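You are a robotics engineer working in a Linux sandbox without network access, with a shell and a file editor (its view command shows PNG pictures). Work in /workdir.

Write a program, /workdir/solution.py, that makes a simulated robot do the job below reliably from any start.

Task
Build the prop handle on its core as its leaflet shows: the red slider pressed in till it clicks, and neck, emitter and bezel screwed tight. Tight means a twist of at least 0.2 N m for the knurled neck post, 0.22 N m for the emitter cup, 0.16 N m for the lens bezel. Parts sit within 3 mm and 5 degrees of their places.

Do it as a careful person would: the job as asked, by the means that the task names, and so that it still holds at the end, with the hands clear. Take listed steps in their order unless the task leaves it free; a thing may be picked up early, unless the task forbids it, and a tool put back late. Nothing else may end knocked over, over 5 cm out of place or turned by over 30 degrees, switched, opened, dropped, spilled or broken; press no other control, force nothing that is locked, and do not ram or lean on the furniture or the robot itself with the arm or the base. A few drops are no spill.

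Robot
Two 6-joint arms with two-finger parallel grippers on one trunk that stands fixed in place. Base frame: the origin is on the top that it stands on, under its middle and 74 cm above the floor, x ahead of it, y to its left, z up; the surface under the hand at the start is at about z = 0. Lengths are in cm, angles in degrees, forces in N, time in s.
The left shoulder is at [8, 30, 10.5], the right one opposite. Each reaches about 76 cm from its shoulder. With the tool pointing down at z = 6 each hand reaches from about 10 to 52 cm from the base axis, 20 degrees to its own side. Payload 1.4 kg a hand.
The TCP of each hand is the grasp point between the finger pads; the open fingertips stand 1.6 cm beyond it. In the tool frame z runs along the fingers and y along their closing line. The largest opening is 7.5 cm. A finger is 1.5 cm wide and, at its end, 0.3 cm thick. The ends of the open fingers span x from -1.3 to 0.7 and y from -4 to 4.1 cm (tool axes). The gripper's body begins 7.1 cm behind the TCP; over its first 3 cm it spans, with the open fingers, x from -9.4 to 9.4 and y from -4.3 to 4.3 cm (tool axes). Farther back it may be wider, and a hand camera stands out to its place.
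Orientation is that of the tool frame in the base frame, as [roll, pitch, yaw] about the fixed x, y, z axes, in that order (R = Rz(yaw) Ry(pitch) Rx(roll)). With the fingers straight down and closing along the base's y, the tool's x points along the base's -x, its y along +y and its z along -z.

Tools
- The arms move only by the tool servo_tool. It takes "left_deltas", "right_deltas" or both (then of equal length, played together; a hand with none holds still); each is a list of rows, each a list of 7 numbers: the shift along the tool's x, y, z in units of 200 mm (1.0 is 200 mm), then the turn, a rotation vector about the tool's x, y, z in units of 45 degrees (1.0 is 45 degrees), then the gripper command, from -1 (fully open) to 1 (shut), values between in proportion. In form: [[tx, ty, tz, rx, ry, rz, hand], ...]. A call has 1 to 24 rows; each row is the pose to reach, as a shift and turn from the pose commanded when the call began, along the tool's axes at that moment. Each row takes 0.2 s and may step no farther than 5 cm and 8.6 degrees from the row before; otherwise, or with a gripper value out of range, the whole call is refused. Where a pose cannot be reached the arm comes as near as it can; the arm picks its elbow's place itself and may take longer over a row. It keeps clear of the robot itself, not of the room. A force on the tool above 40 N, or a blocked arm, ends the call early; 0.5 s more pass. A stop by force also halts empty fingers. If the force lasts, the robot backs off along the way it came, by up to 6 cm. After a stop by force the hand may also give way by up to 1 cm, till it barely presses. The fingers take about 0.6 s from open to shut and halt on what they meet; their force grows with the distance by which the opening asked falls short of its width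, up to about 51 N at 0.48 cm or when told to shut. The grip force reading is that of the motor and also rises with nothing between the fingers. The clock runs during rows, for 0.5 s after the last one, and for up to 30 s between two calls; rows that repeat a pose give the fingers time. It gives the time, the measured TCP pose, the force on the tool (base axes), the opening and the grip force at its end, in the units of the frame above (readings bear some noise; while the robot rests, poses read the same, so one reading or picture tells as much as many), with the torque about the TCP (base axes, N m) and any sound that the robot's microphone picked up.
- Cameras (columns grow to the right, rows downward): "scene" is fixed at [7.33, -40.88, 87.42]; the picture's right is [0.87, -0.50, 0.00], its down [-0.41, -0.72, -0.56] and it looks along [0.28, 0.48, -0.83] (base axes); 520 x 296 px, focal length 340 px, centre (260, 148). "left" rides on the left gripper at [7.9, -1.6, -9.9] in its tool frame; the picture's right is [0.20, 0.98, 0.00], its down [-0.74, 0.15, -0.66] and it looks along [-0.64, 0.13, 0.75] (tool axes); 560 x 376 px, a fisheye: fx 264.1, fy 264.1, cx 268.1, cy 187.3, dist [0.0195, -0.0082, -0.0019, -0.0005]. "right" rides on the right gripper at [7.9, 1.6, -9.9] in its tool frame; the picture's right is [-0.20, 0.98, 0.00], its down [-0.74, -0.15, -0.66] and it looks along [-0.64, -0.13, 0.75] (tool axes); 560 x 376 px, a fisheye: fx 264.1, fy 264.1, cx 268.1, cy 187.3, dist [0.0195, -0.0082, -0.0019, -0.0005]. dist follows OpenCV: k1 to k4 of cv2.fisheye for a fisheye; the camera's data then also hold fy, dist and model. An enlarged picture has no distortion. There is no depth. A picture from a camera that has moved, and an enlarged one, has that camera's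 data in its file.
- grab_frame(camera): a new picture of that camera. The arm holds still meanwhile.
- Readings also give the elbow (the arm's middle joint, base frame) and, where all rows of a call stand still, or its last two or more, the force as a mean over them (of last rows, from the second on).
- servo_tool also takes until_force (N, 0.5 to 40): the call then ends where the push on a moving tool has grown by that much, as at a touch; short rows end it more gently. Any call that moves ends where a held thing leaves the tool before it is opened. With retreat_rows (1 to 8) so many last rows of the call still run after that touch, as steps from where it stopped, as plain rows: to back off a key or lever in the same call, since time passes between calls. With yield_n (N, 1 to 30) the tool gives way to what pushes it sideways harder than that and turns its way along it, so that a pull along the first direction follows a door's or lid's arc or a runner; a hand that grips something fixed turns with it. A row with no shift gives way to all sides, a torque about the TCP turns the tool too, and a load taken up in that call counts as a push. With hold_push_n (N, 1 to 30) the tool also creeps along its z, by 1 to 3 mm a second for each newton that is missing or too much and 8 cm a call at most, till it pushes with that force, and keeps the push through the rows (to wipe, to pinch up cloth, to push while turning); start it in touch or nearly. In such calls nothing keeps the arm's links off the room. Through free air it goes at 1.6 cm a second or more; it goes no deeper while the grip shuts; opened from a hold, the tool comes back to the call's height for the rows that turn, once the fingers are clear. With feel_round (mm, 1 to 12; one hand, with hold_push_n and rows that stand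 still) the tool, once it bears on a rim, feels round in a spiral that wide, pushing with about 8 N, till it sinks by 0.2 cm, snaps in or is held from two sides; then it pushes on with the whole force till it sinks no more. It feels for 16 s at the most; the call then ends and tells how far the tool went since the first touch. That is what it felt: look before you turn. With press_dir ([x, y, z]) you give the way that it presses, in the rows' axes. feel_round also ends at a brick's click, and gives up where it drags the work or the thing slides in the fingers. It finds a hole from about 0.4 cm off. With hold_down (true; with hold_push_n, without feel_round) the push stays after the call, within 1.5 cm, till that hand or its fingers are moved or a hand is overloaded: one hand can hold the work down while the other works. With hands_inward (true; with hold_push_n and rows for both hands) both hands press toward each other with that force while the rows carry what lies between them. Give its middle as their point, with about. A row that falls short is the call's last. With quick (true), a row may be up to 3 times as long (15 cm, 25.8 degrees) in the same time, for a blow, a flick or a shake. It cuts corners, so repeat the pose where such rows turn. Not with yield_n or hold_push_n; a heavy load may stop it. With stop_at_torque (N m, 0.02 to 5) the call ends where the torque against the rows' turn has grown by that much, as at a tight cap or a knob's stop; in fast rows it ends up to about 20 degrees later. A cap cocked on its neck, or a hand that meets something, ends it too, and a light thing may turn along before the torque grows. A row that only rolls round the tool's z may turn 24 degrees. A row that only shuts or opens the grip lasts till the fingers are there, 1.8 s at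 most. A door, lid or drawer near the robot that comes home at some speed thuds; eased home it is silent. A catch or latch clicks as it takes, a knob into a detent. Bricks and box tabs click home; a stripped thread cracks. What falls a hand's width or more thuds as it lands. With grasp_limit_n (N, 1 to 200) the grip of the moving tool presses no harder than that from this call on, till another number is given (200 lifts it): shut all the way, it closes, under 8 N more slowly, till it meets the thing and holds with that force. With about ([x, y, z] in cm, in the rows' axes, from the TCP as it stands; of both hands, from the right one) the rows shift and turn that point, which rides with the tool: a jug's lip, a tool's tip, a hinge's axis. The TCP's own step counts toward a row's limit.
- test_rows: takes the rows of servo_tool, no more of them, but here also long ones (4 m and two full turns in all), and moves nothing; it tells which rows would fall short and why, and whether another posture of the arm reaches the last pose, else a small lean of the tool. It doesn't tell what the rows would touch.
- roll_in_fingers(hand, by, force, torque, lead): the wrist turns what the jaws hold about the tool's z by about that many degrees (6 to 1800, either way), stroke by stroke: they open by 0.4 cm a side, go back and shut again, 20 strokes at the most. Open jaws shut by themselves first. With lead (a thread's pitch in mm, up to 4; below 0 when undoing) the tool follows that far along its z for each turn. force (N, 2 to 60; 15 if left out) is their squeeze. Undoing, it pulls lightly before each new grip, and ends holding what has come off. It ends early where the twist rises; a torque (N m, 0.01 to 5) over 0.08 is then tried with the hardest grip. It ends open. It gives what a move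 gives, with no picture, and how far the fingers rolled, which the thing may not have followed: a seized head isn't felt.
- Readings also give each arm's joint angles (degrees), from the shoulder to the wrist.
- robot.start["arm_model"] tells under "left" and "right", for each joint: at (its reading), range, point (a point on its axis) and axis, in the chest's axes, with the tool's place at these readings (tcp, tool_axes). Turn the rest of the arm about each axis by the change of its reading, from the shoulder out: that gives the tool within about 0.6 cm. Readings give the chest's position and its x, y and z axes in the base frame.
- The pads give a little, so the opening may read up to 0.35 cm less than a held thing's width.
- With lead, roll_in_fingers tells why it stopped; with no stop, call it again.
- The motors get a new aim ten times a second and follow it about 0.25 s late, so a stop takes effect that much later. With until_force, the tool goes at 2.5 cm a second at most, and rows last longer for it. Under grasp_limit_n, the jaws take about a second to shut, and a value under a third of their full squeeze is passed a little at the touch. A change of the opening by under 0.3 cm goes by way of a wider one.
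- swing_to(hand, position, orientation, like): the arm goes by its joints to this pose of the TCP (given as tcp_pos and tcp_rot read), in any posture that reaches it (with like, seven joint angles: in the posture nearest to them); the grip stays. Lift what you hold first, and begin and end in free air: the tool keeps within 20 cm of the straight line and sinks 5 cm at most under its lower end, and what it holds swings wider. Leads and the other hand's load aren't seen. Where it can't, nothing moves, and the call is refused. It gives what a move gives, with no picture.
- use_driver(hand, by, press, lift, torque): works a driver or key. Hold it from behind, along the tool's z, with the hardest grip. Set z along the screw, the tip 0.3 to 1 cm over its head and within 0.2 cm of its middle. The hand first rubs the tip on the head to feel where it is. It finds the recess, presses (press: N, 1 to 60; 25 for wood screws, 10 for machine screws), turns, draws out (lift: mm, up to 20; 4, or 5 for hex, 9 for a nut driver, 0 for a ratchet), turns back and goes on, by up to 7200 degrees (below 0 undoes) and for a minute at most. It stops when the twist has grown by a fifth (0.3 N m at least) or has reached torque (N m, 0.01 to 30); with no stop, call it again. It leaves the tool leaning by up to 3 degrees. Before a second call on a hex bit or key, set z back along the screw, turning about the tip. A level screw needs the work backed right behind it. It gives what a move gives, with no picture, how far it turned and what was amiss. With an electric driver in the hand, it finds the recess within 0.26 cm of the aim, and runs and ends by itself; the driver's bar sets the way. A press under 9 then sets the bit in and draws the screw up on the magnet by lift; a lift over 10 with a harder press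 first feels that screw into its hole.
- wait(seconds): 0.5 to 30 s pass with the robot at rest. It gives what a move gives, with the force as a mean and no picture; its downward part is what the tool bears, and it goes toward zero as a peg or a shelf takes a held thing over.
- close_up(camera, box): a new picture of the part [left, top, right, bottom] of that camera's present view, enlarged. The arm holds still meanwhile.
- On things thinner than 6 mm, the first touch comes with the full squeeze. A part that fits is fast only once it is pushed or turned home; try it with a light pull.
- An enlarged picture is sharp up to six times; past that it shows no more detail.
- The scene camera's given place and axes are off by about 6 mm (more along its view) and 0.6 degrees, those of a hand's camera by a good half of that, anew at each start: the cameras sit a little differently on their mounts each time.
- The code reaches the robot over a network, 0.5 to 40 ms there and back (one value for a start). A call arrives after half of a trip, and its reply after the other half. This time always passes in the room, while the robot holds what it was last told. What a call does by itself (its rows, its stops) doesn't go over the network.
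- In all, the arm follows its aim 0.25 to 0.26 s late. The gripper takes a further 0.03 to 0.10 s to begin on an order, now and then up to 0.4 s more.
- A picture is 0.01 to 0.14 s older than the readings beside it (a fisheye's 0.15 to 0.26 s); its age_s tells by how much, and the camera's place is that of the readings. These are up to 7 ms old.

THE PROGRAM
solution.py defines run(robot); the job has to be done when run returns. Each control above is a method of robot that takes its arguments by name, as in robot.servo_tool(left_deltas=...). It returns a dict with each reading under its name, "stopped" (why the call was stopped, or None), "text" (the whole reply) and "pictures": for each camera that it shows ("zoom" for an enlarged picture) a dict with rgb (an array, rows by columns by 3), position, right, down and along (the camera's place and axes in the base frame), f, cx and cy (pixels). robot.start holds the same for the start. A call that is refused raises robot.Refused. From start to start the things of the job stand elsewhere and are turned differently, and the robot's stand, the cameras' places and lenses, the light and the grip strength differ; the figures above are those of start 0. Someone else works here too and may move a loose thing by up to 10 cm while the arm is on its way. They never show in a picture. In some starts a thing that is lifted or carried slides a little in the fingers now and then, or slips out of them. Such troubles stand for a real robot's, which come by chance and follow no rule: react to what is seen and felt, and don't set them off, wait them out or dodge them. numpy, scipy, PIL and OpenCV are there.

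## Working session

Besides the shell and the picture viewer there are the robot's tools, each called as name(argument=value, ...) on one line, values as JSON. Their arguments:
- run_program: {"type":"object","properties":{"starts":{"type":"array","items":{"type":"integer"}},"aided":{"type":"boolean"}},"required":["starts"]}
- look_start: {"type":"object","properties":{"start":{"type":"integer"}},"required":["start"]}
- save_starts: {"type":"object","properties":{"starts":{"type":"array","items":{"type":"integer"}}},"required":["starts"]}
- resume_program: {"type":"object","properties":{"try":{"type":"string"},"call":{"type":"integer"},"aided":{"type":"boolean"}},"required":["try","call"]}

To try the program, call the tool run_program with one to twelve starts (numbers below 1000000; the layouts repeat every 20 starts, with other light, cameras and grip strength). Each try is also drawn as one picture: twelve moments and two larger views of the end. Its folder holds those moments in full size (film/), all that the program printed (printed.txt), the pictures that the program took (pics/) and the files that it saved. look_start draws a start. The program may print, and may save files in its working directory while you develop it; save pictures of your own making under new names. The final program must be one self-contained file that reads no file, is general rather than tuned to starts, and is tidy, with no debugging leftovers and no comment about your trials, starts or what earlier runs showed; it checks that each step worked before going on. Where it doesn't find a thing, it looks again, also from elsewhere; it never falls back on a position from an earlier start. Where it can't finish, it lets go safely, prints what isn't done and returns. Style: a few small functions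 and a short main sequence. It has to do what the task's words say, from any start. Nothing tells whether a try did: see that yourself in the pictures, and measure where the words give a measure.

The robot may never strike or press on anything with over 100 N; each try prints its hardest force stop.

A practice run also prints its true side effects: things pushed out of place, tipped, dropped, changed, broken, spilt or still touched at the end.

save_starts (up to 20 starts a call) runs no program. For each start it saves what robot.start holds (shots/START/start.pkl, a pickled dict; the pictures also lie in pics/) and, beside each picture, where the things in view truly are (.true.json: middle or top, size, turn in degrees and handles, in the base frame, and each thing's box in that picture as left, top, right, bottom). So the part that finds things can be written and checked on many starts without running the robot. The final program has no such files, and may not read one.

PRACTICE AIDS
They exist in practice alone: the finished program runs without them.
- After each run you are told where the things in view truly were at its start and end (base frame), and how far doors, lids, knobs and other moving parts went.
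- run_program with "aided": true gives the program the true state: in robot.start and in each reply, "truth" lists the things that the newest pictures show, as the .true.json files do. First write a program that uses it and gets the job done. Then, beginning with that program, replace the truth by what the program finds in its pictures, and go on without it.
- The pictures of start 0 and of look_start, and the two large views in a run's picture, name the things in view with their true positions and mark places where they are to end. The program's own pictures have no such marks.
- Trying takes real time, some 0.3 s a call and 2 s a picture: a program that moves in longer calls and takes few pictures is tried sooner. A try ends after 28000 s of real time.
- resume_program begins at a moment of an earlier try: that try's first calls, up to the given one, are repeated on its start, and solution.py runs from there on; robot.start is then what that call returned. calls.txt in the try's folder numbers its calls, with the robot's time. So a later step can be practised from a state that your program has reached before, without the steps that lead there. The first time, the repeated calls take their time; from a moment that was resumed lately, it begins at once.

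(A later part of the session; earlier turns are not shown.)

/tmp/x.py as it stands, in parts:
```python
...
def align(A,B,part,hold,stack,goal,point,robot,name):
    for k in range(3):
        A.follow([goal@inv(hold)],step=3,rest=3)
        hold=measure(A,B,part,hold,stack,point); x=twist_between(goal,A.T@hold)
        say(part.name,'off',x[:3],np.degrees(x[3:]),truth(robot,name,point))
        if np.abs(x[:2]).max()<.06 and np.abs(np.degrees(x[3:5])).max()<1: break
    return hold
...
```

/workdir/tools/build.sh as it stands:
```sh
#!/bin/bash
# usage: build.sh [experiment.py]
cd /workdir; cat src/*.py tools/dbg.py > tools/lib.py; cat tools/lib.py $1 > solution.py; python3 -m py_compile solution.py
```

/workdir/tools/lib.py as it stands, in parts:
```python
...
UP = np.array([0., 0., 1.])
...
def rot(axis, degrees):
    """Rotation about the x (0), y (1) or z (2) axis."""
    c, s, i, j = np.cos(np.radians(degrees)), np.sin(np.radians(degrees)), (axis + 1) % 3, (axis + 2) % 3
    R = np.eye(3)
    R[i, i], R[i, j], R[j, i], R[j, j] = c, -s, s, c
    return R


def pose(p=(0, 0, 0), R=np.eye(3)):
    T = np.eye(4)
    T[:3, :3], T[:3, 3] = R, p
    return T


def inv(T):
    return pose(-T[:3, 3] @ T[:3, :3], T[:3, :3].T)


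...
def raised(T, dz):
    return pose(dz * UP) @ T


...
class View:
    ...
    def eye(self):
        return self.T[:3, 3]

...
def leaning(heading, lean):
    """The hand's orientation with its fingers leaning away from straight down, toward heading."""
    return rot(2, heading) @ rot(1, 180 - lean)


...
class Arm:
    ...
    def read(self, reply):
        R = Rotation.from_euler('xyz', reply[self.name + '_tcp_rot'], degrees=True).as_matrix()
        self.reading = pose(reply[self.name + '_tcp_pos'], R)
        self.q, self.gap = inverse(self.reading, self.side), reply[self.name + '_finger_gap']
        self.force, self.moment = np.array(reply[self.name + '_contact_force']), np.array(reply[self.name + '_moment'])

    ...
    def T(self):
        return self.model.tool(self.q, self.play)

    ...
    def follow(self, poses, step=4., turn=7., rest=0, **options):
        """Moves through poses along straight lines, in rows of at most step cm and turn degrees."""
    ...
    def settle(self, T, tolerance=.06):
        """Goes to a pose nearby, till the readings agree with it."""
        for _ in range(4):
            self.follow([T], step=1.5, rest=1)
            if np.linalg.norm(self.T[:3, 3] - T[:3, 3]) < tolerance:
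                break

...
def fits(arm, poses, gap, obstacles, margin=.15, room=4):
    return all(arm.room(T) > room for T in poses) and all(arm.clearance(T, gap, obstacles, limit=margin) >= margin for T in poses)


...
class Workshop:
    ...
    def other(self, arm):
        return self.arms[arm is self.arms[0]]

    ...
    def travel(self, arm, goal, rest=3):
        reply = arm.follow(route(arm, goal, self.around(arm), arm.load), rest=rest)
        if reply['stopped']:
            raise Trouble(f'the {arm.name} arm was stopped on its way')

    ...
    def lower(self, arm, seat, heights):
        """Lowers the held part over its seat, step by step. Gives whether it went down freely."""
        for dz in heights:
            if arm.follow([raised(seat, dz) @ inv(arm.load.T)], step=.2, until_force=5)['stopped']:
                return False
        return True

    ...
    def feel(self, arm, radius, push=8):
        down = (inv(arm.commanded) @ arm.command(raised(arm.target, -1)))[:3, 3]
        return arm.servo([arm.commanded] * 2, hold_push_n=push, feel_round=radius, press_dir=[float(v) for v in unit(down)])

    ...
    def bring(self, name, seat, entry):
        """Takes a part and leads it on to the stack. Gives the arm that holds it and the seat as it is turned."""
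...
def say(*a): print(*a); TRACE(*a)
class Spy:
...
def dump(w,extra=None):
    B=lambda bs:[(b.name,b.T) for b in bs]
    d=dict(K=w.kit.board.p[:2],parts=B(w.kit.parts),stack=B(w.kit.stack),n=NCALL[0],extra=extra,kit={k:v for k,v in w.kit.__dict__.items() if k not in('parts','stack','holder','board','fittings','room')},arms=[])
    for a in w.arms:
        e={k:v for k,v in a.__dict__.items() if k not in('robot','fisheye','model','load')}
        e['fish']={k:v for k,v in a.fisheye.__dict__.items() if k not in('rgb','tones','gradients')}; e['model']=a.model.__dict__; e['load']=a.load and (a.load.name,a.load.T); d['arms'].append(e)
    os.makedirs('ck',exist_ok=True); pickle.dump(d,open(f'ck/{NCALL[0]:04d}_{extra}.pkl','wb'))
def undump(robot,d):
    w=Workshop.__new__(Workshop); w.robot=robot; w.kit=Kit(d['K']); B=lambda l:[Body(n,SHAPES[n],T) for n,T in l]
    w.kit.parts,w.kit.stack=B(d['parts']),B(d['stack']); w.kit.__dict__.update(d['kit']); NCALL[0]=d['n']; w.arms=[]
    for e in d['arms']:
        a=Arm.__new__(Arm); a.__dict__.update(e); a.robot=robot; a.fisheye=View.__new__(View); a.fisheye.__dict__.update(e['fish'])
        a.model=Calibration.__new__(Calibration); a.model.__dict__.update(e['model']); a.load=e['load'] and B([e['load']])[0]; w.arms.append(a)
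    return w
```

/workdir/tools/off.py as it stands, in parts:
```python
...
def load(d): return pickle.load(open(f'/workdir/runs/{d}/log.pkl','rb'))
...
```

```bash
cd /workdir && sed -n '/^\[138\]/,/^\[173\]/p' runs/019_start13/trace.txt | grep -v "servo_tool" | cut -c1-120; sed -n '/^\[49\]/,/^\[57\]/p' runs/019_start0/trace.txt | cut -c1-160; cat > tools/fits.py <<'E'
import sys,cv2,numpy as np
# fits.py run n1 n2 ...  -> v/a.png
d=sys.argv[1]; ims=[cv2.imread(f'/workdir/runs/{d}/fits/{int(n):03d}.jpg') for n in sys.argv[2:]]
n=len(ims); cols=n if n<=3 else 3 if n in(5,6,9) else 4; S=min(560,1600//cols)
ims=[cv2.resize(i,None,fx=S/max(i.shape[:2]),fy=S/max(i.shape[:2]),interpolation=cv2.INTER_AREA) for i in ims]; h=max(i.shape[0] for i in ims)
M=np.zeros(((n+cols-1)//cols*h,cols*S,3),np.uint8)
for k,i in enumerate(ims): M[k//cols*h:k//cols*h+i.shape[0],k%cols*S:k%cols*S+i.shape[1]]=i
cv2.imwrite('/workdir/v/a.png',M)
E
```

```text
[140] fit 41 4 bodies s=0.61 x=[-0.06  0.03 -0.03] [ 0.05  0.05 -0.  ] cpu 0.2
[140] fit 42 brass spacer s=0.64 x=[ 0.09 -0.05  0.08] [ 0.41 -0.45  0.02] cpu 0.1
[141] fit 43 4 bodies s=0.56 x=[ 0.06 -0.05  0.03] [-0.02 -0.03 -0.08] cpu 0.2
[141] fit 44 brass spacer s=0.36 x=[-0.06 -0.1  -0.05] [ 0.25  0.36 -0.01] cpu 0.1
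[141] MEASURE brass spacer seen 2 change [ 0.15 -0.07  0.05] [ 0.42 -0.19  0.01] at [ 0.15 -0.02 19.52] tilt 0.6 ([33.5,
[144] fit 45 4 bodies s=0.57 x=[-0.06  0.05 -0.03] [0.07 0.04 0.  ] cpu 0.2
[144] fit 46 brass spacer s=0.65 x=[-0.04 -0.    0.04] [-0.03 -0.28 -0.04] cpu 0.1
[145] fit 47 4 bodies s=0.56 x=[ 0.06 -0.04  0.01] [-0.03 -0.03 -0.06] cpu 0.2
[145] fit 48 brass spacer s=0.34 x=[-0.18 -0.16 -0.03] [0.1  0.49 0.  ] cpu 0.1
[145] MEASURE brass spacer seen 2 change [ 0.06 -0.05  0.  ] [ 0.   -0.   -0.03] at [ 0.06 -0.03 19.56] tilt 0.2 ([33.3,
[150] LOWER brass spacer False [ 0.71 -0.41 12.37] [np.float64(11.53)]
[154] fit 49 4 bodies s=0.61 x=[-0.06 -0.   -0.02] [ 0.04  0.04 -0.02] cpu 0.1
[154] fit 50 brass spacer s=0.64 x=[-0.08  0.1   0.02] [-0.03 -0.31  0.15] cpu 0.1
[155] fit 51 4 bodies s=0.55 x=[ 0.05 -0.03  0.01] [-0.03 -0.03 -0.05] cpu 0.2
[155] fit 52 brass spacer s=0.40 x=[-0.12 -0.09 -0.04] [0.3  0.8  0.04] cpu 0.1
[155] MEASURE brass spacer seen 2 change [-0.    0.06 -0.01] [0.1  0.1  0.18] at [ 0.02  0.08 19.58] tilt 0.4 ([33.3, 14
[160] LOWER brass spacer False [ 0.6  -0.44 12.35] [np.float64(11.53)]
[165] fit 53 4 bodies s=0.56 x=[-0.07  0.01 -0.03] [ 0.04  0.07 -0.02] cpu 0.2
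[165] fit 54 brass spacer s=0.64 x=[-0.05  0.02  0.06] [-0.12 -0.48 -0.01] cpu 0.2
[166] fit 55 4 bodies s=0.54 x=[ 0.04 -0.04 -0.06] [-0.08  0.02 -0.03] cpu 0.2
[166] fit 56 brass spacer s=0.65 x=[-0.32  0.03  0.08] [ 0.38  0.73 -0.05] cpu 0.1
[166] MEASURE brass spacer seen 2 change [-0.23  0.1   0.12] [ 0.05 -0.08 -0.06] at [-0.21  0.11 19.63] tilt 0.2 ([33.3,
[171] fit 57 4 bodies s=0.56 x=[-0.08 -0.02 -0.02] [ 0.01  0.06 -0.03] cpu 0.2
[171] fit 58 brass spacer s=0.65 x=[ 0.17 -0.02 -0.05] [-0.18 -0.36 -0.01] cpu 0.1
[172] fit 59 4 bodies s=0.55 x=[ 0.04 -0.02  0.02] [-0.01 -0.02 -0.05] cpu 0.2
[172] fit 60 brass spacer s=0.35 x=[-0.13 -0.18 -0.08] [-0.01  0.6  -0.01] cpu 0.1
[172] MEASURE brass spacer seen 2 change [ 0.16 -0.03 -0.08] [-0.13 -0.06 -0.02] at [ 0.13 -0.04 19.47] tilt 0.2 ([33.5,
[49] fit 17 core s=0.67 x=[0.05 0.15 0.1 ] [-0.05 -0.05  0.07] cpu 0.1
[49] fit 18 belt ring s=0.68 x=[-0.1  -0.08 -0.04] [-0.2   1.02  0.05] cpu 0.2
[50] fit 19 core s=0.65 x=[ 0.15 -0.04  0.07] [ 0.1  -0.01 -0.06] cpu 0.1
[50] fit 20 belt ring s=0.59 x=[0.22 0.1  0.02] [0.14 0.22 0.05] cpu 0.1
[50] MEASURE belt ring seen 2 change [-0.12 -0.02 -0.01] [-0.06  0.89  0.08] at [-0.12 -0.02 19.49] tilt 0.9 ([33.4, 3.1, 19.7], -90.0, 1)
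[51] servo_tool l 2  t 111.3 p [33.36, 4.74, 20.38] F [1.2, 0.3, 0.6] M [0.01, 0.03, -0.02] gap 3.39 50.7 |  
[52] servo_tool l 2  t 112.2 p [33.47, 4.74, 20.4] F [0.2, 0.2, -0.2] M [0.03, 0.03, 0.0] gap 3.39 50.9 |  
[53] servo_tool l 6 {'until_force': 5} t 114.0 p [33.43, 4.65, 19.26] F [1.2, -0.1, 0.8] M [0.03, 0.05, 0.02] gap 3.39 50.7 |  
[53] LOWER belt ring True [-0.   -0.03 14.59] [np.float64(14.629999999999999)]
[54] servo_tool l 17 {'until_force': 10} t 115.7 p [33.83, 4.13, 18.69] F [-1.7, 1.3, -0.7] M [-0.04, -0.04, 0.0] gap 3.39 51.1 | stopped in row 5 (left hand): 
[55] servo_tool l 1  t 116.9 p [33.84, 4.14, 18.68] F [0.2, 0.5, 0.6] M [-0.03, 0.02, 0.0] gap 4.58 0.1 |  heard: thud
[56] servo_tool l 7  t 118.8 p [32.62, 8.56, 20.84] F [-0.4, -0.1, -0.1] M [-0.02, -0.01, 0.0] gap 4.58 0.1 |  
[57] fit 21 core s=0.87 x=[ 0.06 -0.13 -0.  ] [-0.16  0.07 -0.01] cpu 0.1
```

```bash
cd /workdir && python3 tools/fits.py 019_start13 46 47 48 56
```

```text
(no output)
```

View /workdir/v/a.png

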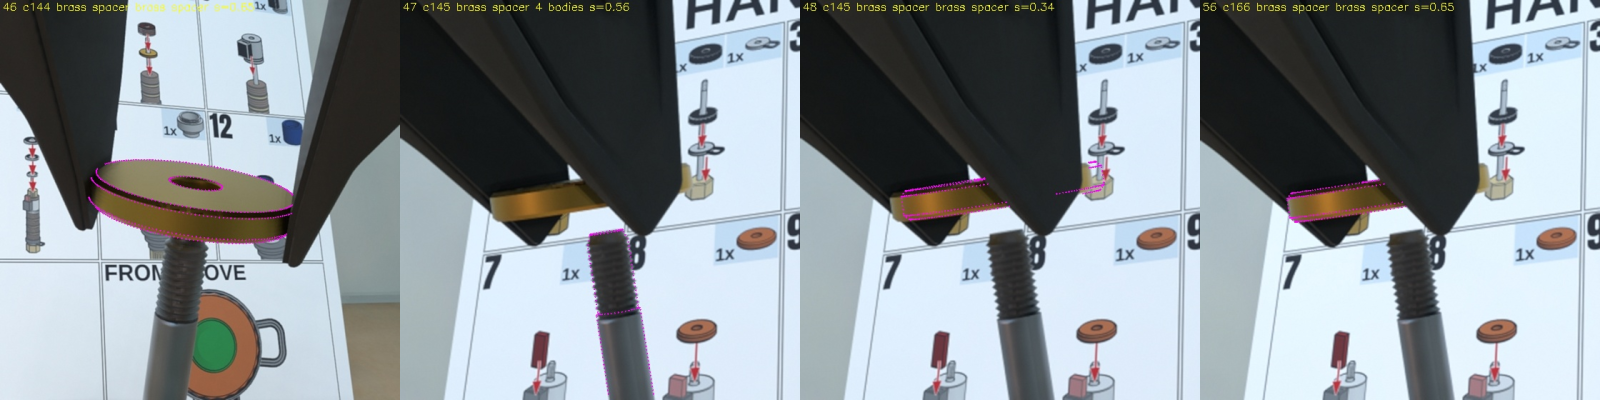

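```bash
cd /workdir && ls runs/019_start13/ck runs/019_start0/ck && cat > tools/resume.sh <<'E'
#!/bin/bash
# usage: resume.sh experiment.py RUN TAG : embeds that checkpoint as CK
cd /workdir; f=$(ls runs/$2/ck/*_$3.pkl | tail -1)
python3 - "$f" > /tmp/ck.py <<'P'
import sys,base64,zlib
print("CK=pickle.loads(zlib.decompress(base64.b64decode(%r)))"%base64.b64encode(zlib.compress(open(sys.argv[1],'rb').read())).decode())
P
cat /tmp/ck.py $1 > /tmp/x.py; tools/build.sh /tmp/x.py; echo $f
E
chmod +x tools/resume.sh; cat > exp/e6.py <<'E'
def run(robot):
    robot=Spy(robot); w=undump(robot,CK); core=w.kit.stack[0]; z=3.58+sum(b.height for b in w.kit.stack[1:]); name='brass spacer'
    enter=w.enter; w.enter=lambda *a:None
    entry=19.05-z; arm,seat=w.bring(name,raised(core.T,z),entry); eye=w.other(arm); point=core.p+19.3*UP
    h=eye.watching[0]
    for dz,lean in ((-5,65),(9,48),(-7,62)):
        w.travel(eye,pose(point+rot(2,h)@(-13,0,dz),leaning(h,lean))); w.align(arm,raised(seat,entry+.5))
    dump(w,'hover')
    for dx,dy in ((.25,0),(0,.25),(-.25,0),(0,-.25),(.12,.1),(-.12,-.1),(.35,.2)):
        s=pose((dx,dy,0))@seat
        arm.settle(raised(s,entry+.3)@inv(arm.load.T))
        ok=w.lower(arm,s,[entry-.8])
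        if not ok:
            t=robot.last['time']; r=w.feel(arm,4); say(dx,dy,round(r['time']-t,1),(arm.T@arm.load.T)[:3,3]-raised(seat,entry)[:3,3],r['stopped'],[l for l in r['text'].split('\n') if not l.startswith(('left_','right_','time','chest'))])
        else: say(dx,dy,'went in',(arm.T@arm.load.T)[:3,3]-raised(seat,entry)[:3,3])
        arm.follow([raised(seat,entry+.8)@inv(arm.load.T)],step=.5,rest=1); w.align(arm,raised(seat,entry+.5))
E
tools/resume.sh exp/e6.py 019_start13 3
```

```text
runs/019_start0/ck:
0034_0.pkl
0057_1.pkl
0086_2.pkl
0112_3.pkl
0139_4.pkl
0168_5.pkl
0192_6.pkl
0214_7.pkl
0234_8.pkl
0277_9.pkl
0302_10.pkl

runs/019_start13/ck:
0038_0.pkl
0068_1.pkl
0094_2.pkl
0119_3.pkl
0188_4.pkl
0208_5.pkl
0235_6.pkl
0259_7.pkl
0284_8.pkl
0311_9.pkl
0340_10.pkl
runs/019_start13/ck/0119_3.pkl
```

```bash
cd /workdir; ls; ls src exp tools runs; wc -l src/*.py
```

```text
__pycache__
exp
pics
runs
shots
solution.py
src
start0
tools
v
exp:
cal.py
common.py
e1.py
e2.py
e3.py
e4.py
e5.py
e6.py

runs:
002_start1
003_start0
004_start0
005_start0
006_start0
007_start0
008_start0
008_start4
009_start0
009_start4
009_start5
010_start0
010_start10
010_start11
010_start4
010_start5
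010_start7
011_start0
012_start0
013_start0
014_start0
014_start4
014_start5
015_start0
015_start27
016_start0
016_start13
016_start2
017_start0
017_start13
017_start2
018_start0
019_start0
019_start13
019_start2
019_start3

src:
a_geom.py
b_vision.py
c_arm.py
d_kit.py
e_plan.py
f_job.py

tools:
aik.py
base0.py
build.sh
dbg.py
fits.py
kin.py
kk.py
lib.py
mont.py
off.py
plan.py
plot.py
resume.sh
showlog.py
vis0.py
  212 src/a_geom.py
  186 src/b_vision.py
  256 src/c_arm.py
  103 src/d_kit.py
   60 src/e_plan.py
  230 src/f_job.py
 1047 total
```

```bash
cd /workdir; cat src/a_geom.py src/b_vision.py
```

```text
"""Builds the prop handle on its core, as its leaflet shows.

The hands' cameras are fitted to the kit, which also calibrates the arms. Every part is then measured in
the fingers against its seat, from two sides, before it goes on. Units: cm, degrees, N (twists: radians).
"""
import copy
from functools import lru_cache

import cv2
import numpy as np
from scipy.spatial import ConvexHull
from scipy.spatial.distance import cdist
from scipy.spatial.transform import Rotation

UP = np.array([0., 0., 1.])


class Trouble(Exception):
    """A step has not worked."""


# ---------------------------------------------------------------- poses

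def unit(v):
    return v / (np.linalg.norm(v, axis=-1, keepdims=True) + 1e-12)


def rotv(v):
    return Rotation.from_rotvec(v).as_matrix()


def rot(axis, degrees):
    """Rotation about the x (0), y (1) or z (2) axis."""
    c, s, i, j = np.cos(np.radians(degrees)), np.sin(np.radians(degrees)), (axis + 1) % 3, (axis + 2) % 3
    R = np.eye(3)
    R[i, i], R[i, j], R[j, i], R[j, j] = c, -s, s, c
    return R


def pose(p=(0, 0, 0), R=np.eye(3)):
    T = np.eye(4)
    T[:3, :3], T[:3, 3] = R, p
    return T


def inv(T):
    return pose(-T[:3, 3] @ T[:3, :3], T[:3, :3].T)


def apply(T, points):
    return np.asarray(points, float) @ T[:3, :3].T + T[:3, 3]


def raised(T, dz):
    return pose(dz * UP) @ T


def twist(x, origin):
    """The motion that turns by x[3:] about origin and shifts by x[:3]."""
    R = rotv(x[3:])
    return pose(origin + x[:3] - R @ origin, R)


def twist_between(A, B, origin=None):
    """The twist about origin (A's own, if none is given) that carries pose A to pose B."""
    D, origin = B @ inv(A), A[:3, 3] if origin is None else origin
    return np.r_[apply(D, origin) - origin, Rotation.from_matrix(D[:3, :3]).as_rotvec()]


def angle(u, v):
    return np.degrees(np.arccos(np.clip(unit(u) @ unit(v), -1, 1)))


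def wrapped(degrees):
    return (degrees + 180) % 360 - 180


def spread(shift, turn):
    """Covariance of a twist, from standard deviations in cm and degrees."""
    return np.diag(np.r_[np.ones(3) * shift, np.ones(3) * np.radians(turn)] ** 2 + 1e-10)


# ---------------------------------------------------------------- shapes

class Lathe:
    """A solid of revolution about z. Its profile of (radius, height) runs from the foot outward and up."""
    CELL = .02

    def __init__(self, *profile):
        self.profile = np.array(profile, float)
        self.steps = np.diff(self.profile, axis=0)
        self.lengths, self.normals = np.linalg.norm(self.steps, axis=1), unit(self.steps)[:, ::-1] * [1, -1]
        self.radius, self.top = self.profile.max(0)
        self.foot = self.profile[:, 1].min()
        self.middle, self.extent = (self.foot + self.top) / 2 * UP, np.hypot(self.radius, (self.top - self.foot) / 2)
        cells = np.round((self.profile - [0, self.foot - .1]) / self.CELL).astype(np.int32)
        self.mask = cv2.erode(cv2.fillPoly(np.zeros(cells.max(0)[::-1] + 6, np.uint8), [cells], 1), np.ones((3, 3)))

    def edges(self, eye, step, fine):
        """Points (step apart) and tangents of the rims and flanks, without details smaller than fine."""
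        points, tangents = [np.zeros((0, 3))], [np.zeros((0, 3))]
        for i, (r, z) in enumerate(self.profile[1:-1]):
            a = np.linspace(0, 2 * np.pi, max(8, int(2 * np.pi * r / step)), endpoint=False)
            out = np.c_[np.cos(a), np.sin(a)]
            facing = np.c_[out @ eye[:2] - r, np.full(len(a), eye[2] - z)] @ self.normals[i:i + 2].T > 0
            crease = self.lengths[i + 1] > fine and self.normals[i] @ self.normals[i + 1] < .8
            out = out[facing.any(1) if crease else facing[:, 0] != facing[:, 1]]
            points.append(np.c_[r * out, np.full(len(out), z)])
            tangents.append(np.c_[-out[:, 1], out[:, 0], np.zeros(len(out))])
        for i in np.flatnonzero((self.normals[:, 0] > .1) & (self.lengths > fine)):
            (r, z), (nr, nz), n = self.profile[i], self.normals[i], max(1, int(self.lengths[i] / step))
            cosine = (nr * r + nz * (z - eye[2])) / (nr * np.hypot(*eye[:2]) + 1e-9)
            rz = np.linspace(*self.profile[i:i + 2], 2 * n + 1)[1::2]
            for sign in (-1, 1) if abs(cosine) < 1 else ():
                a = np.arctan2(eye[1], eye[0]) + sign * np.arccos(cosine)
                points.append(np.c_[rz[:, 0] * np.cos(a), rz[:, 0] * np.sin(a), rz[:, 1]])
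                tangents.append(np.tile([-nz * np.cos(a), -nz * np.sin(a), nr], (n, 1)))
        return np.concatenate(points), np.concatenate(tangents)

    def hides(self, points, eye):
        d = unit(eye - points)
        a, b = (d[:, :2] ** 2).sum(1) + 1e-9, (points[:, :2] * d[:, :2]).sum(1)
        root = np.sqrt(np.maximum(b * b - a * ((points[:, :2] ** 2).sum(1) - self.radius ** 2), 0))
        ends = np.sort(([self.foot, self.top] - points[:, 2:]) / (d[:, 2:] + 1e-9), axis=1)
        near = np.maximum(np.maximum((-b - root) / a, ends[:, 0]), .05)
        far = np.minimum(np.minimum((-b + root) / a, ends[:, 1]), np.linalg.norm(eye - points, axis=1))
        hidden = far > near
        q = points[hidden, None] + d[hidden, None] * np.linspace(near[hidden], far[hidden], 24).T[..., None]
        hidden[hidden] = self.holds(q).any(1)
        return hidden

    def holds(self, points):
        cells = np.stack([points[..., 2] - self.foot + .1, np.hypot(points[..., 0], points[..., 1])], -1) / self.CELL
        cells = np.clip(np.round(cells).astype(int), 0, np.array(self.mask.shape) - 1)
        return self.mask[cells[..., 0], cells[..., 1]] > 0

    def distance(self, points):
        offsets = np.c_[np.hypot(points[:, 0], points[:, 1]), points[:, 2]][:, None] - self.profile[:-1]
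        along = ((offsets * self.steps).sum(2) / self.lengths ** 2).clip(0, 1)
        return np.linalg.norm(offsets - along[..., None] * self.steps, axis=2).min(1) * np.where(self.holds(points), -1, 1)


class Hull:
    """The convex solid round some corners. A hollow one only shows its edges and hides nothing."""

    def __init__(self, corners, hollow=False):
        self.corners, self.hollow = np.array(corners, float), hollow
        hull = ConvexHull(self.corners)
        self.planes, self.top = hull.equations, self.corners[:, 2].max()
        self.middle = self.corners.mean(0)
        self.extent = np.linalg.norm(self.corners - self.middle, axis=1).max()
        self.creases = [(f, g, np.delete(hull.simplices[f], k)) for f, others in enumerate(hull.neighbors)
                        for k, g in enumerate(others) if f < g and self.planes[f, :3] @ self.planes[g, :3] < .9999]

    def edges(self, eye, step, fine):
        points, tangents = [np.zeros((0, 3))], [np.zeros((0, 3))]
        facing = self.planes[:, :3] @ eye + self.planes[:, 3] > 0
        for f, g, ends in self.creases:
            if facing[f] != facing[g] or facing[f] and self.planes[f, :3] @ self.planes[g, :3] < .6:
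                a, b = self.corners[ends]
                n = max(1, int(np.linalg.norm(b - a) / step))
                points.append(np.linspace(a, b, 2 * n + 1)[1::2])
                tangents.append(np.tile(unit(b - a), (n, 1)))
        return np.concatenate(points), np.concatenate(tangents)

    def hides(self, points, eye):
        depth = -(points @ self.planes[:, :3].T + self.planes[:, 3]) - .01
        rate = (eye - points) @ self.planes[:, :3].T + 1e-12
        near = np.where(rate < 0, depth / rate, 0).max(1).clip(0)
        return (np.where(rate > 0, depth / rate, 1).min(1).clip(None, 1) > near) & (not self.hollow)

    def distance(self, points):
        return (points @ self.planes[:, :3].T + self.planes[:, 3]).max(-1)


def block(xs, ys, zs, hollow=False):
    return Hull([(x, y, z) for x in xs for y in ys for z in zs], hollow)


class Body:
    """Some shapes at a pose."""

    def __init__(self, name, shapes, T):
        self.name, self.shapes, self.T, self.height = name, shapes, T, max(shape.top for shape in shapes)

    @property
    def p(self):
        return self.T[:3, 3]

    def at(self, T):
        return Body(self.name, self.shapes, T)

    def clearance(self, spheres, limit):
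        """The least distance from spheres (rows of x, y, z, radius), if it is under limit."""
        local = (spheres[:, :3] - self.p) @ self.T[:3, :3]
        for shape in self.shapes:
            near = np.linalg.norm(local - shape.middle, axis=1) - spheres[:, 3] < shape.extent + limit
            if near.any():
                limit = min(limit, (shape.distance(local[near]) - spheres[near, 3]).min())
        return limit


class Spheres:
    """An obstacle made of spheres."""

    def __init__(self, spheres):
        self.spheres = spheres

    def clearance(self, spheres, limit):
        return min(limit, (cdist(spheres[:, :3], self.spheres[:, :3]) - spheres[:, 3:] - self.spheres[:, 3]).min())


# ---------------------------------------------------------------- fitting shapes to pictures

class View:
    """A picture, its camera's pose T and its colour gradients."""

    def __init__(self, picture, T=None):
        axes = np.array([picture[k] for k in ('right', 'down', 'along')]).T
        self.T = pose(picture['position'], Rotation.from_matrix(axes).as_matrix()) if T is None else T
        self.rgb, self.f, self.dist = picture['rgb'], picture['f'], picture.get('dist')
        self.centre, self.size = np.array([picture['cx'], picture['cy']]) - .5, np.array(self.rgb.shape[1::-1])
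        self.tones = np.sqrt(self.rgb.astype(np.float32) / 255 + .02)
        self.gradients = self.slopes(self.tones, .8 if self.dist is not None else 1.2)

    @staticmethod
    def slopes(tones, blur):
        smooth = cv2.GaussianBlur(tones, (0, 0), blur)
        return cv2.Sobel(smooth, cv2.CV_32F, 1, 0) / 8, cv2.Sobel(smooth, cv2.CV_32F, 0, 1) / 8

    def edge_field(self, shrink):
        """Edge strength times cosine and sine of twice the edge's direction, in a smaller picture."""
        gx, gy = self.slopes(cv2.resize(self.tones, None, fx=1 / shrink, fy=1 / shrink, interpolation=cv2.INTER_AREA), .8)
        xx, yy, xy = (gx * gx).sum(2), (gy * gy).sum(2), (gx * gy).sum(2)
        return np.dstack([xx - yy, 2 * xy]) / (xx + yy + .012 ** 2)[..., None]

    @property
    def eye(self):
        return self.T[:3, 3]

    def bend(self, t):
        return 1 + sum(k * t ** (2 * i + 2) for i, k in enumerate(self.dist))

    def project(self, points):
        v = (np.asarray(points, float) - self.eye) @ self.T[:3, :3]
        if self.dist is None:
            return v[..., :2] / np.maximum(v[..., 2:], 1e-3) * self.f + self.centre
        t = np.arctan2(np.linalg.norm(v[..., :2], axis=-1, keepdims=True), v[..., 2:]).clip(0, 1.6)
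        return unit(v[..., :2]) * t * self.bend(t) * self.f + self.centre

    def ray(self, pixels):
        d = (np.asarray(pixels, float) - self.centre) / self.f
        if self.dist is None:
            return unit(np.concatenate([d, np.ones_like(d[..., :1])], -1)) @ self.T[:3, :3].T
        t = r = np.linalg.norm(d, axis=-1, keepdims=True)
        for _ in range(6):
            t = r / self.bend(t)
        return np.concatenate([unit(d) * np.sin(t), np.cos(t)], -1) @ self.T[:3, :3].T

    def shows(self, points, margin=4):
        u = self.project(points)
        inside = ((u > margin) & (u < self.size - margin)).all(-1)
        return inside if self.dist is None else inside & (np.linalg.norm(u - self.centre, axis=-1) < 1.05 * self.f)


def sample(image, pixels):
    grid = pixels.reshape(-1, pixels.shape[-2], 2).astype(np.float32)
    return cv2.remap(image, grid[..., 0], grid[..., 1], cv2.INTER_LINEAR).reshape(*pixels.shape[:-1], -1)


def unhidden(view, points, bodies):
    keep = view.shows(points)
    for body in bodies:
        local = inv(body.T)
        for shape in body.shapes:
            keep[keep] = ~shape.hides(apply(local, points[keep]), apply(local, view.eye))
    return keep


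def outline(view, bodies, blockers=(), spacing=3):
    """The bodies' visible edges: points, pixels, normals in the picture, and the index of the body."""
    rows = [np.zeros((0, 7))]
    for i, body in enumerate(bodies):
        eye = apply(inv(body.T), view.eye)
        pixel = np.linalg.norm(eye - [0, 0, np.clip(eye[2], 0, body.height)]) / view.f
        for shape in body.shapes:
            points, tangents = shape.edges(eye, spacing * pixel, 5 * pixel)
            rows.append(np.c_[apply(body.T, points), tangents @ body.T[:3, :3].T, np.full(len(points), i)])
    rows = np.concatenate(rows)
    rows = rows[unhidden(view, rows[:, :3], [*bodies, *blockers])]
    pixels = view.project(rows[:, :3])
    along = unit(view.project(rows[:, :3] + .01 * rows[:, 3:6]) - pixels)
    return rows[:, :3], pixels, along[:, ::-1] * [-1, 1], rows[:, 6].astype(int)


def nearest_edges(view, pixels, normals, reach):
    """How far along each normal the picture has an edge, and how clear it is (0 to 1)."""
    steps = np.arange(-reach - .5, reach + .51, .5)
    gx, gy = (sample(g, pixels[:, None] + normals[:, None] * steps[:, None]) for g in view.gradients)
    nx, ny = normals[:, None, :1], normals[:, None, 1:]
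    across, along = np.linalg.norm(gx * nx + gy * ny, axis=-1), np.linalg.norm(gx * ny - gy * nx, axis=-1)
    middle = across[:, 1:-1]
    peak = (middle >= across[:, :-2]) & (middle > across[:, 2:]) & (middle > 1.5 * along[:, 1:-1])
    i, j = np.arange(len(pixels)), (peak * middle / (middle + .015) * np.exp(-(steps[1:-1] / reach) ** 2)).argmax(1)
    a, b, c = across[i, j], across[i, j + 1], across[i, j + 2]
    return steps[j + 1] + peak[i, j] * .25 * (a - c) / np.minimum(a - 2 * b + c, -1e-9), peak[i, j] * b * b / (b * b + .01 ** 2)


class Fit:
    """The twist x about origin, of prior covariance C, that lays some bodies on their edges in some views.

    It gives the motion, what the edges tell about x (information), and the share of edges found (scores, score).
    """

    def __init__(self, views, bodies, origin, C, blockers=(), guesses=3):
        self.views, self.bodies, self.origin, self.C, self.blockers = views, bodies, origin, C, blockers
        self.stiffness = np.linalg.inv(C)
        starts, reach = self.search(guesses)
        trials = [self.refine(x, (reach, reach * .7, reach * .5), 6) for x in starts]
        best = max(trials, key=lambda trial: trial[2] - .002 * trial[0] @ self.stiffness @ trial[0])
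        self.x, self.information, self.score, self.scores = self.refine(best[0], (max(3, reach / 2), 3, 2.5), 3)
        self.motion = twist(self.x, origin)

    def moved(self, x):
        return [body.at(twist(x, self.origin) @ body.T) for body in self.bodies]

    def shift_maps(self, view, root):
        """For each body in a view: its middle, the picture's shrink, and how well it matches at each shift."""
        points, pixels, normals, index = outline(view, self.bodies, self.blockers)
        if len(points) < 12:
            return []
        strays = [view.project(apply(twist(x, self.origin), points)) - pixels for x in root.T]
        stray = 3 * np.sqrt(np.square(strays).sum(0)).max(1).mean()
        shrink = int(np.clip(np.ceil(max(stray / 45, view.f / np.linalg.norm(points - view.eye, axis=1).mean() / 25)), 1, 5))
        span = int(np.clip(stray / shrink, 4, 60))
        field = cv2.GaussianBlur(view.edge_field(shrink), (0, 0), 1.)
        field = np.pad(field.transpose(2, 0, 1), ((0, 0), (span, span + 1), (span, span + 1)))
        cells = np.round((pixels + .5) / shrink - .5).astype(int)
        weights = np.c_[normals[:, 0] ** 2 - normals[:, 1] ** 2, 2 * normals[:, 0] * normals[:, 1]].astype(np.float32)
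        maps = []
        for i in np.flatnonzero(np.bincount(index) > 8):
            own = np.flatnonzero(index == i)[::shrink]
            total = sum(a * field[0, y:y + 2 * span + 1, x:x + 2 * span + 1] + b * field[1, y:y + 2 * span + 1, x:x + 2 * span + 1]
                        for (x, y), (a, b) in zip(cells[own], weights[own]))
            maps.append((view, points[own].mean(0), shrink, (total / (len(own) + 8)).clip(0) ** 2))
        return maps

    def search(self, guesses):
        """A random search over the prior that narrows step by step; gives some distinct good twists."""
        root, random = np.linalg.cholesky(self.C), np.random.default_rng(0)
        maps = [m for view in self.views for m in self.shift_maps(view, root)]
        if not maps:
            return [np.zeros(6)], 4
        z = random.normal(size=(8000, 6)) * 1.3
        widest = max(len(m[3]) for m in maps) / 90
        for k, slack in enumerate((7, 5, 3, 2, 1, 1, 0)):
            slack, x, shifts = int(slack * widest + .5), z @ root.T, []
            turns, score = rotv(x[:, 3:]), -.004 * (z ** 2).sum(1) * np.sqrt(len(maps))
            for view, middle, shrink, match in maps:
                shifts.append((view.project(turns @ (middle - self.origin) + self.origin + x[:, :3]) - view.project(middle)) / shrink)
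                match = cv2.GaussianBlur(cv2.dilate(match, np.ones((2 * slack + 1,) * 2)), (0, 0), .3 + slack / 2)
                score += sample(match, shifts[-1][None] + len(match) // 2)[0, :, 0]
            order = np.argsort(-score)[:200]
            x, shifts = x[order], np.concatenate(shifts, 1)[order]
            z = np.r_[z[order], np.repeat(z[order], 15, 0) + random.normal(size=(3000, 6)) * .4 * .72 ** k]
        chosen = []
        for i in range(len(x)):
            if len(chosen) < guesses and all(np.abs(shifts[i] - shifts[j]).max() > 3 for j in chosen):
                chosen.append(i)
        return x[chosen], 2 + 2 * max(m[2] for m in maps)

    def refine(self, x, reaches, spacing):
        """Robust least squares on the distances to the nearest edges."""
        for reach in reaches:
            rows = [np.zeros((0, 9))]
            for view in self.views:
                points, pixels, normals, index = outline(view, self.moved(x), self.blockers, spacing)
                if len(points):
                    g = np.stack([((view.project(points + 1e-3 * e) - pixels) * normals).sum(1) for e in np.eye(3)], 1) / 1e-3
                    lever = np.cross(points - self.origin - x[:3], g)
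                    rows.append(np.column_stack([g, lever, *nearest_edges(view, pixels, normals, max(reach, 2)), index]))
            rows = np.concatenate(rows)
            J, offset, clear, index, step = rows[:, :6], rows[:, 6], rows[:, 7], rows[:, 8].astype(int), np.zeros(6)
            for _ in range(5):
                weight = clear / (1 + ((offset - J @ step) / (max(reach, 2) / 3)) ** 2) ** 2 * spacing / 12
                information = J.T @ (J * weight[:, None])
                step = np.linalg.solve(information + self.stiffness, J.T @ (weight * offset) - self.stiffness @ x)
            x = x + step
        found, n = clear * (np.abs(offset - J @ step) < 1.2), len(self.bodies)
        return x, information, found.sum() / (len(found) + 5), np.bincount(index, found, n) / (np.bincount(index, None, n) + 5)

    def update(self, x, C, J, noise):
        """A Kalman step on a state x of covariance C, of which this fit has seen J times the error."""
        own = np.linalg.inv(self.information + 1e-3 * self.stiffness)
        gain = C @ J.T @ np.linalg.inv(J @ C @ J.T + noise + own)
        return x + gain @ (self.x + own @ self.stiffness @ self.x), C - gain @ J @ C
```

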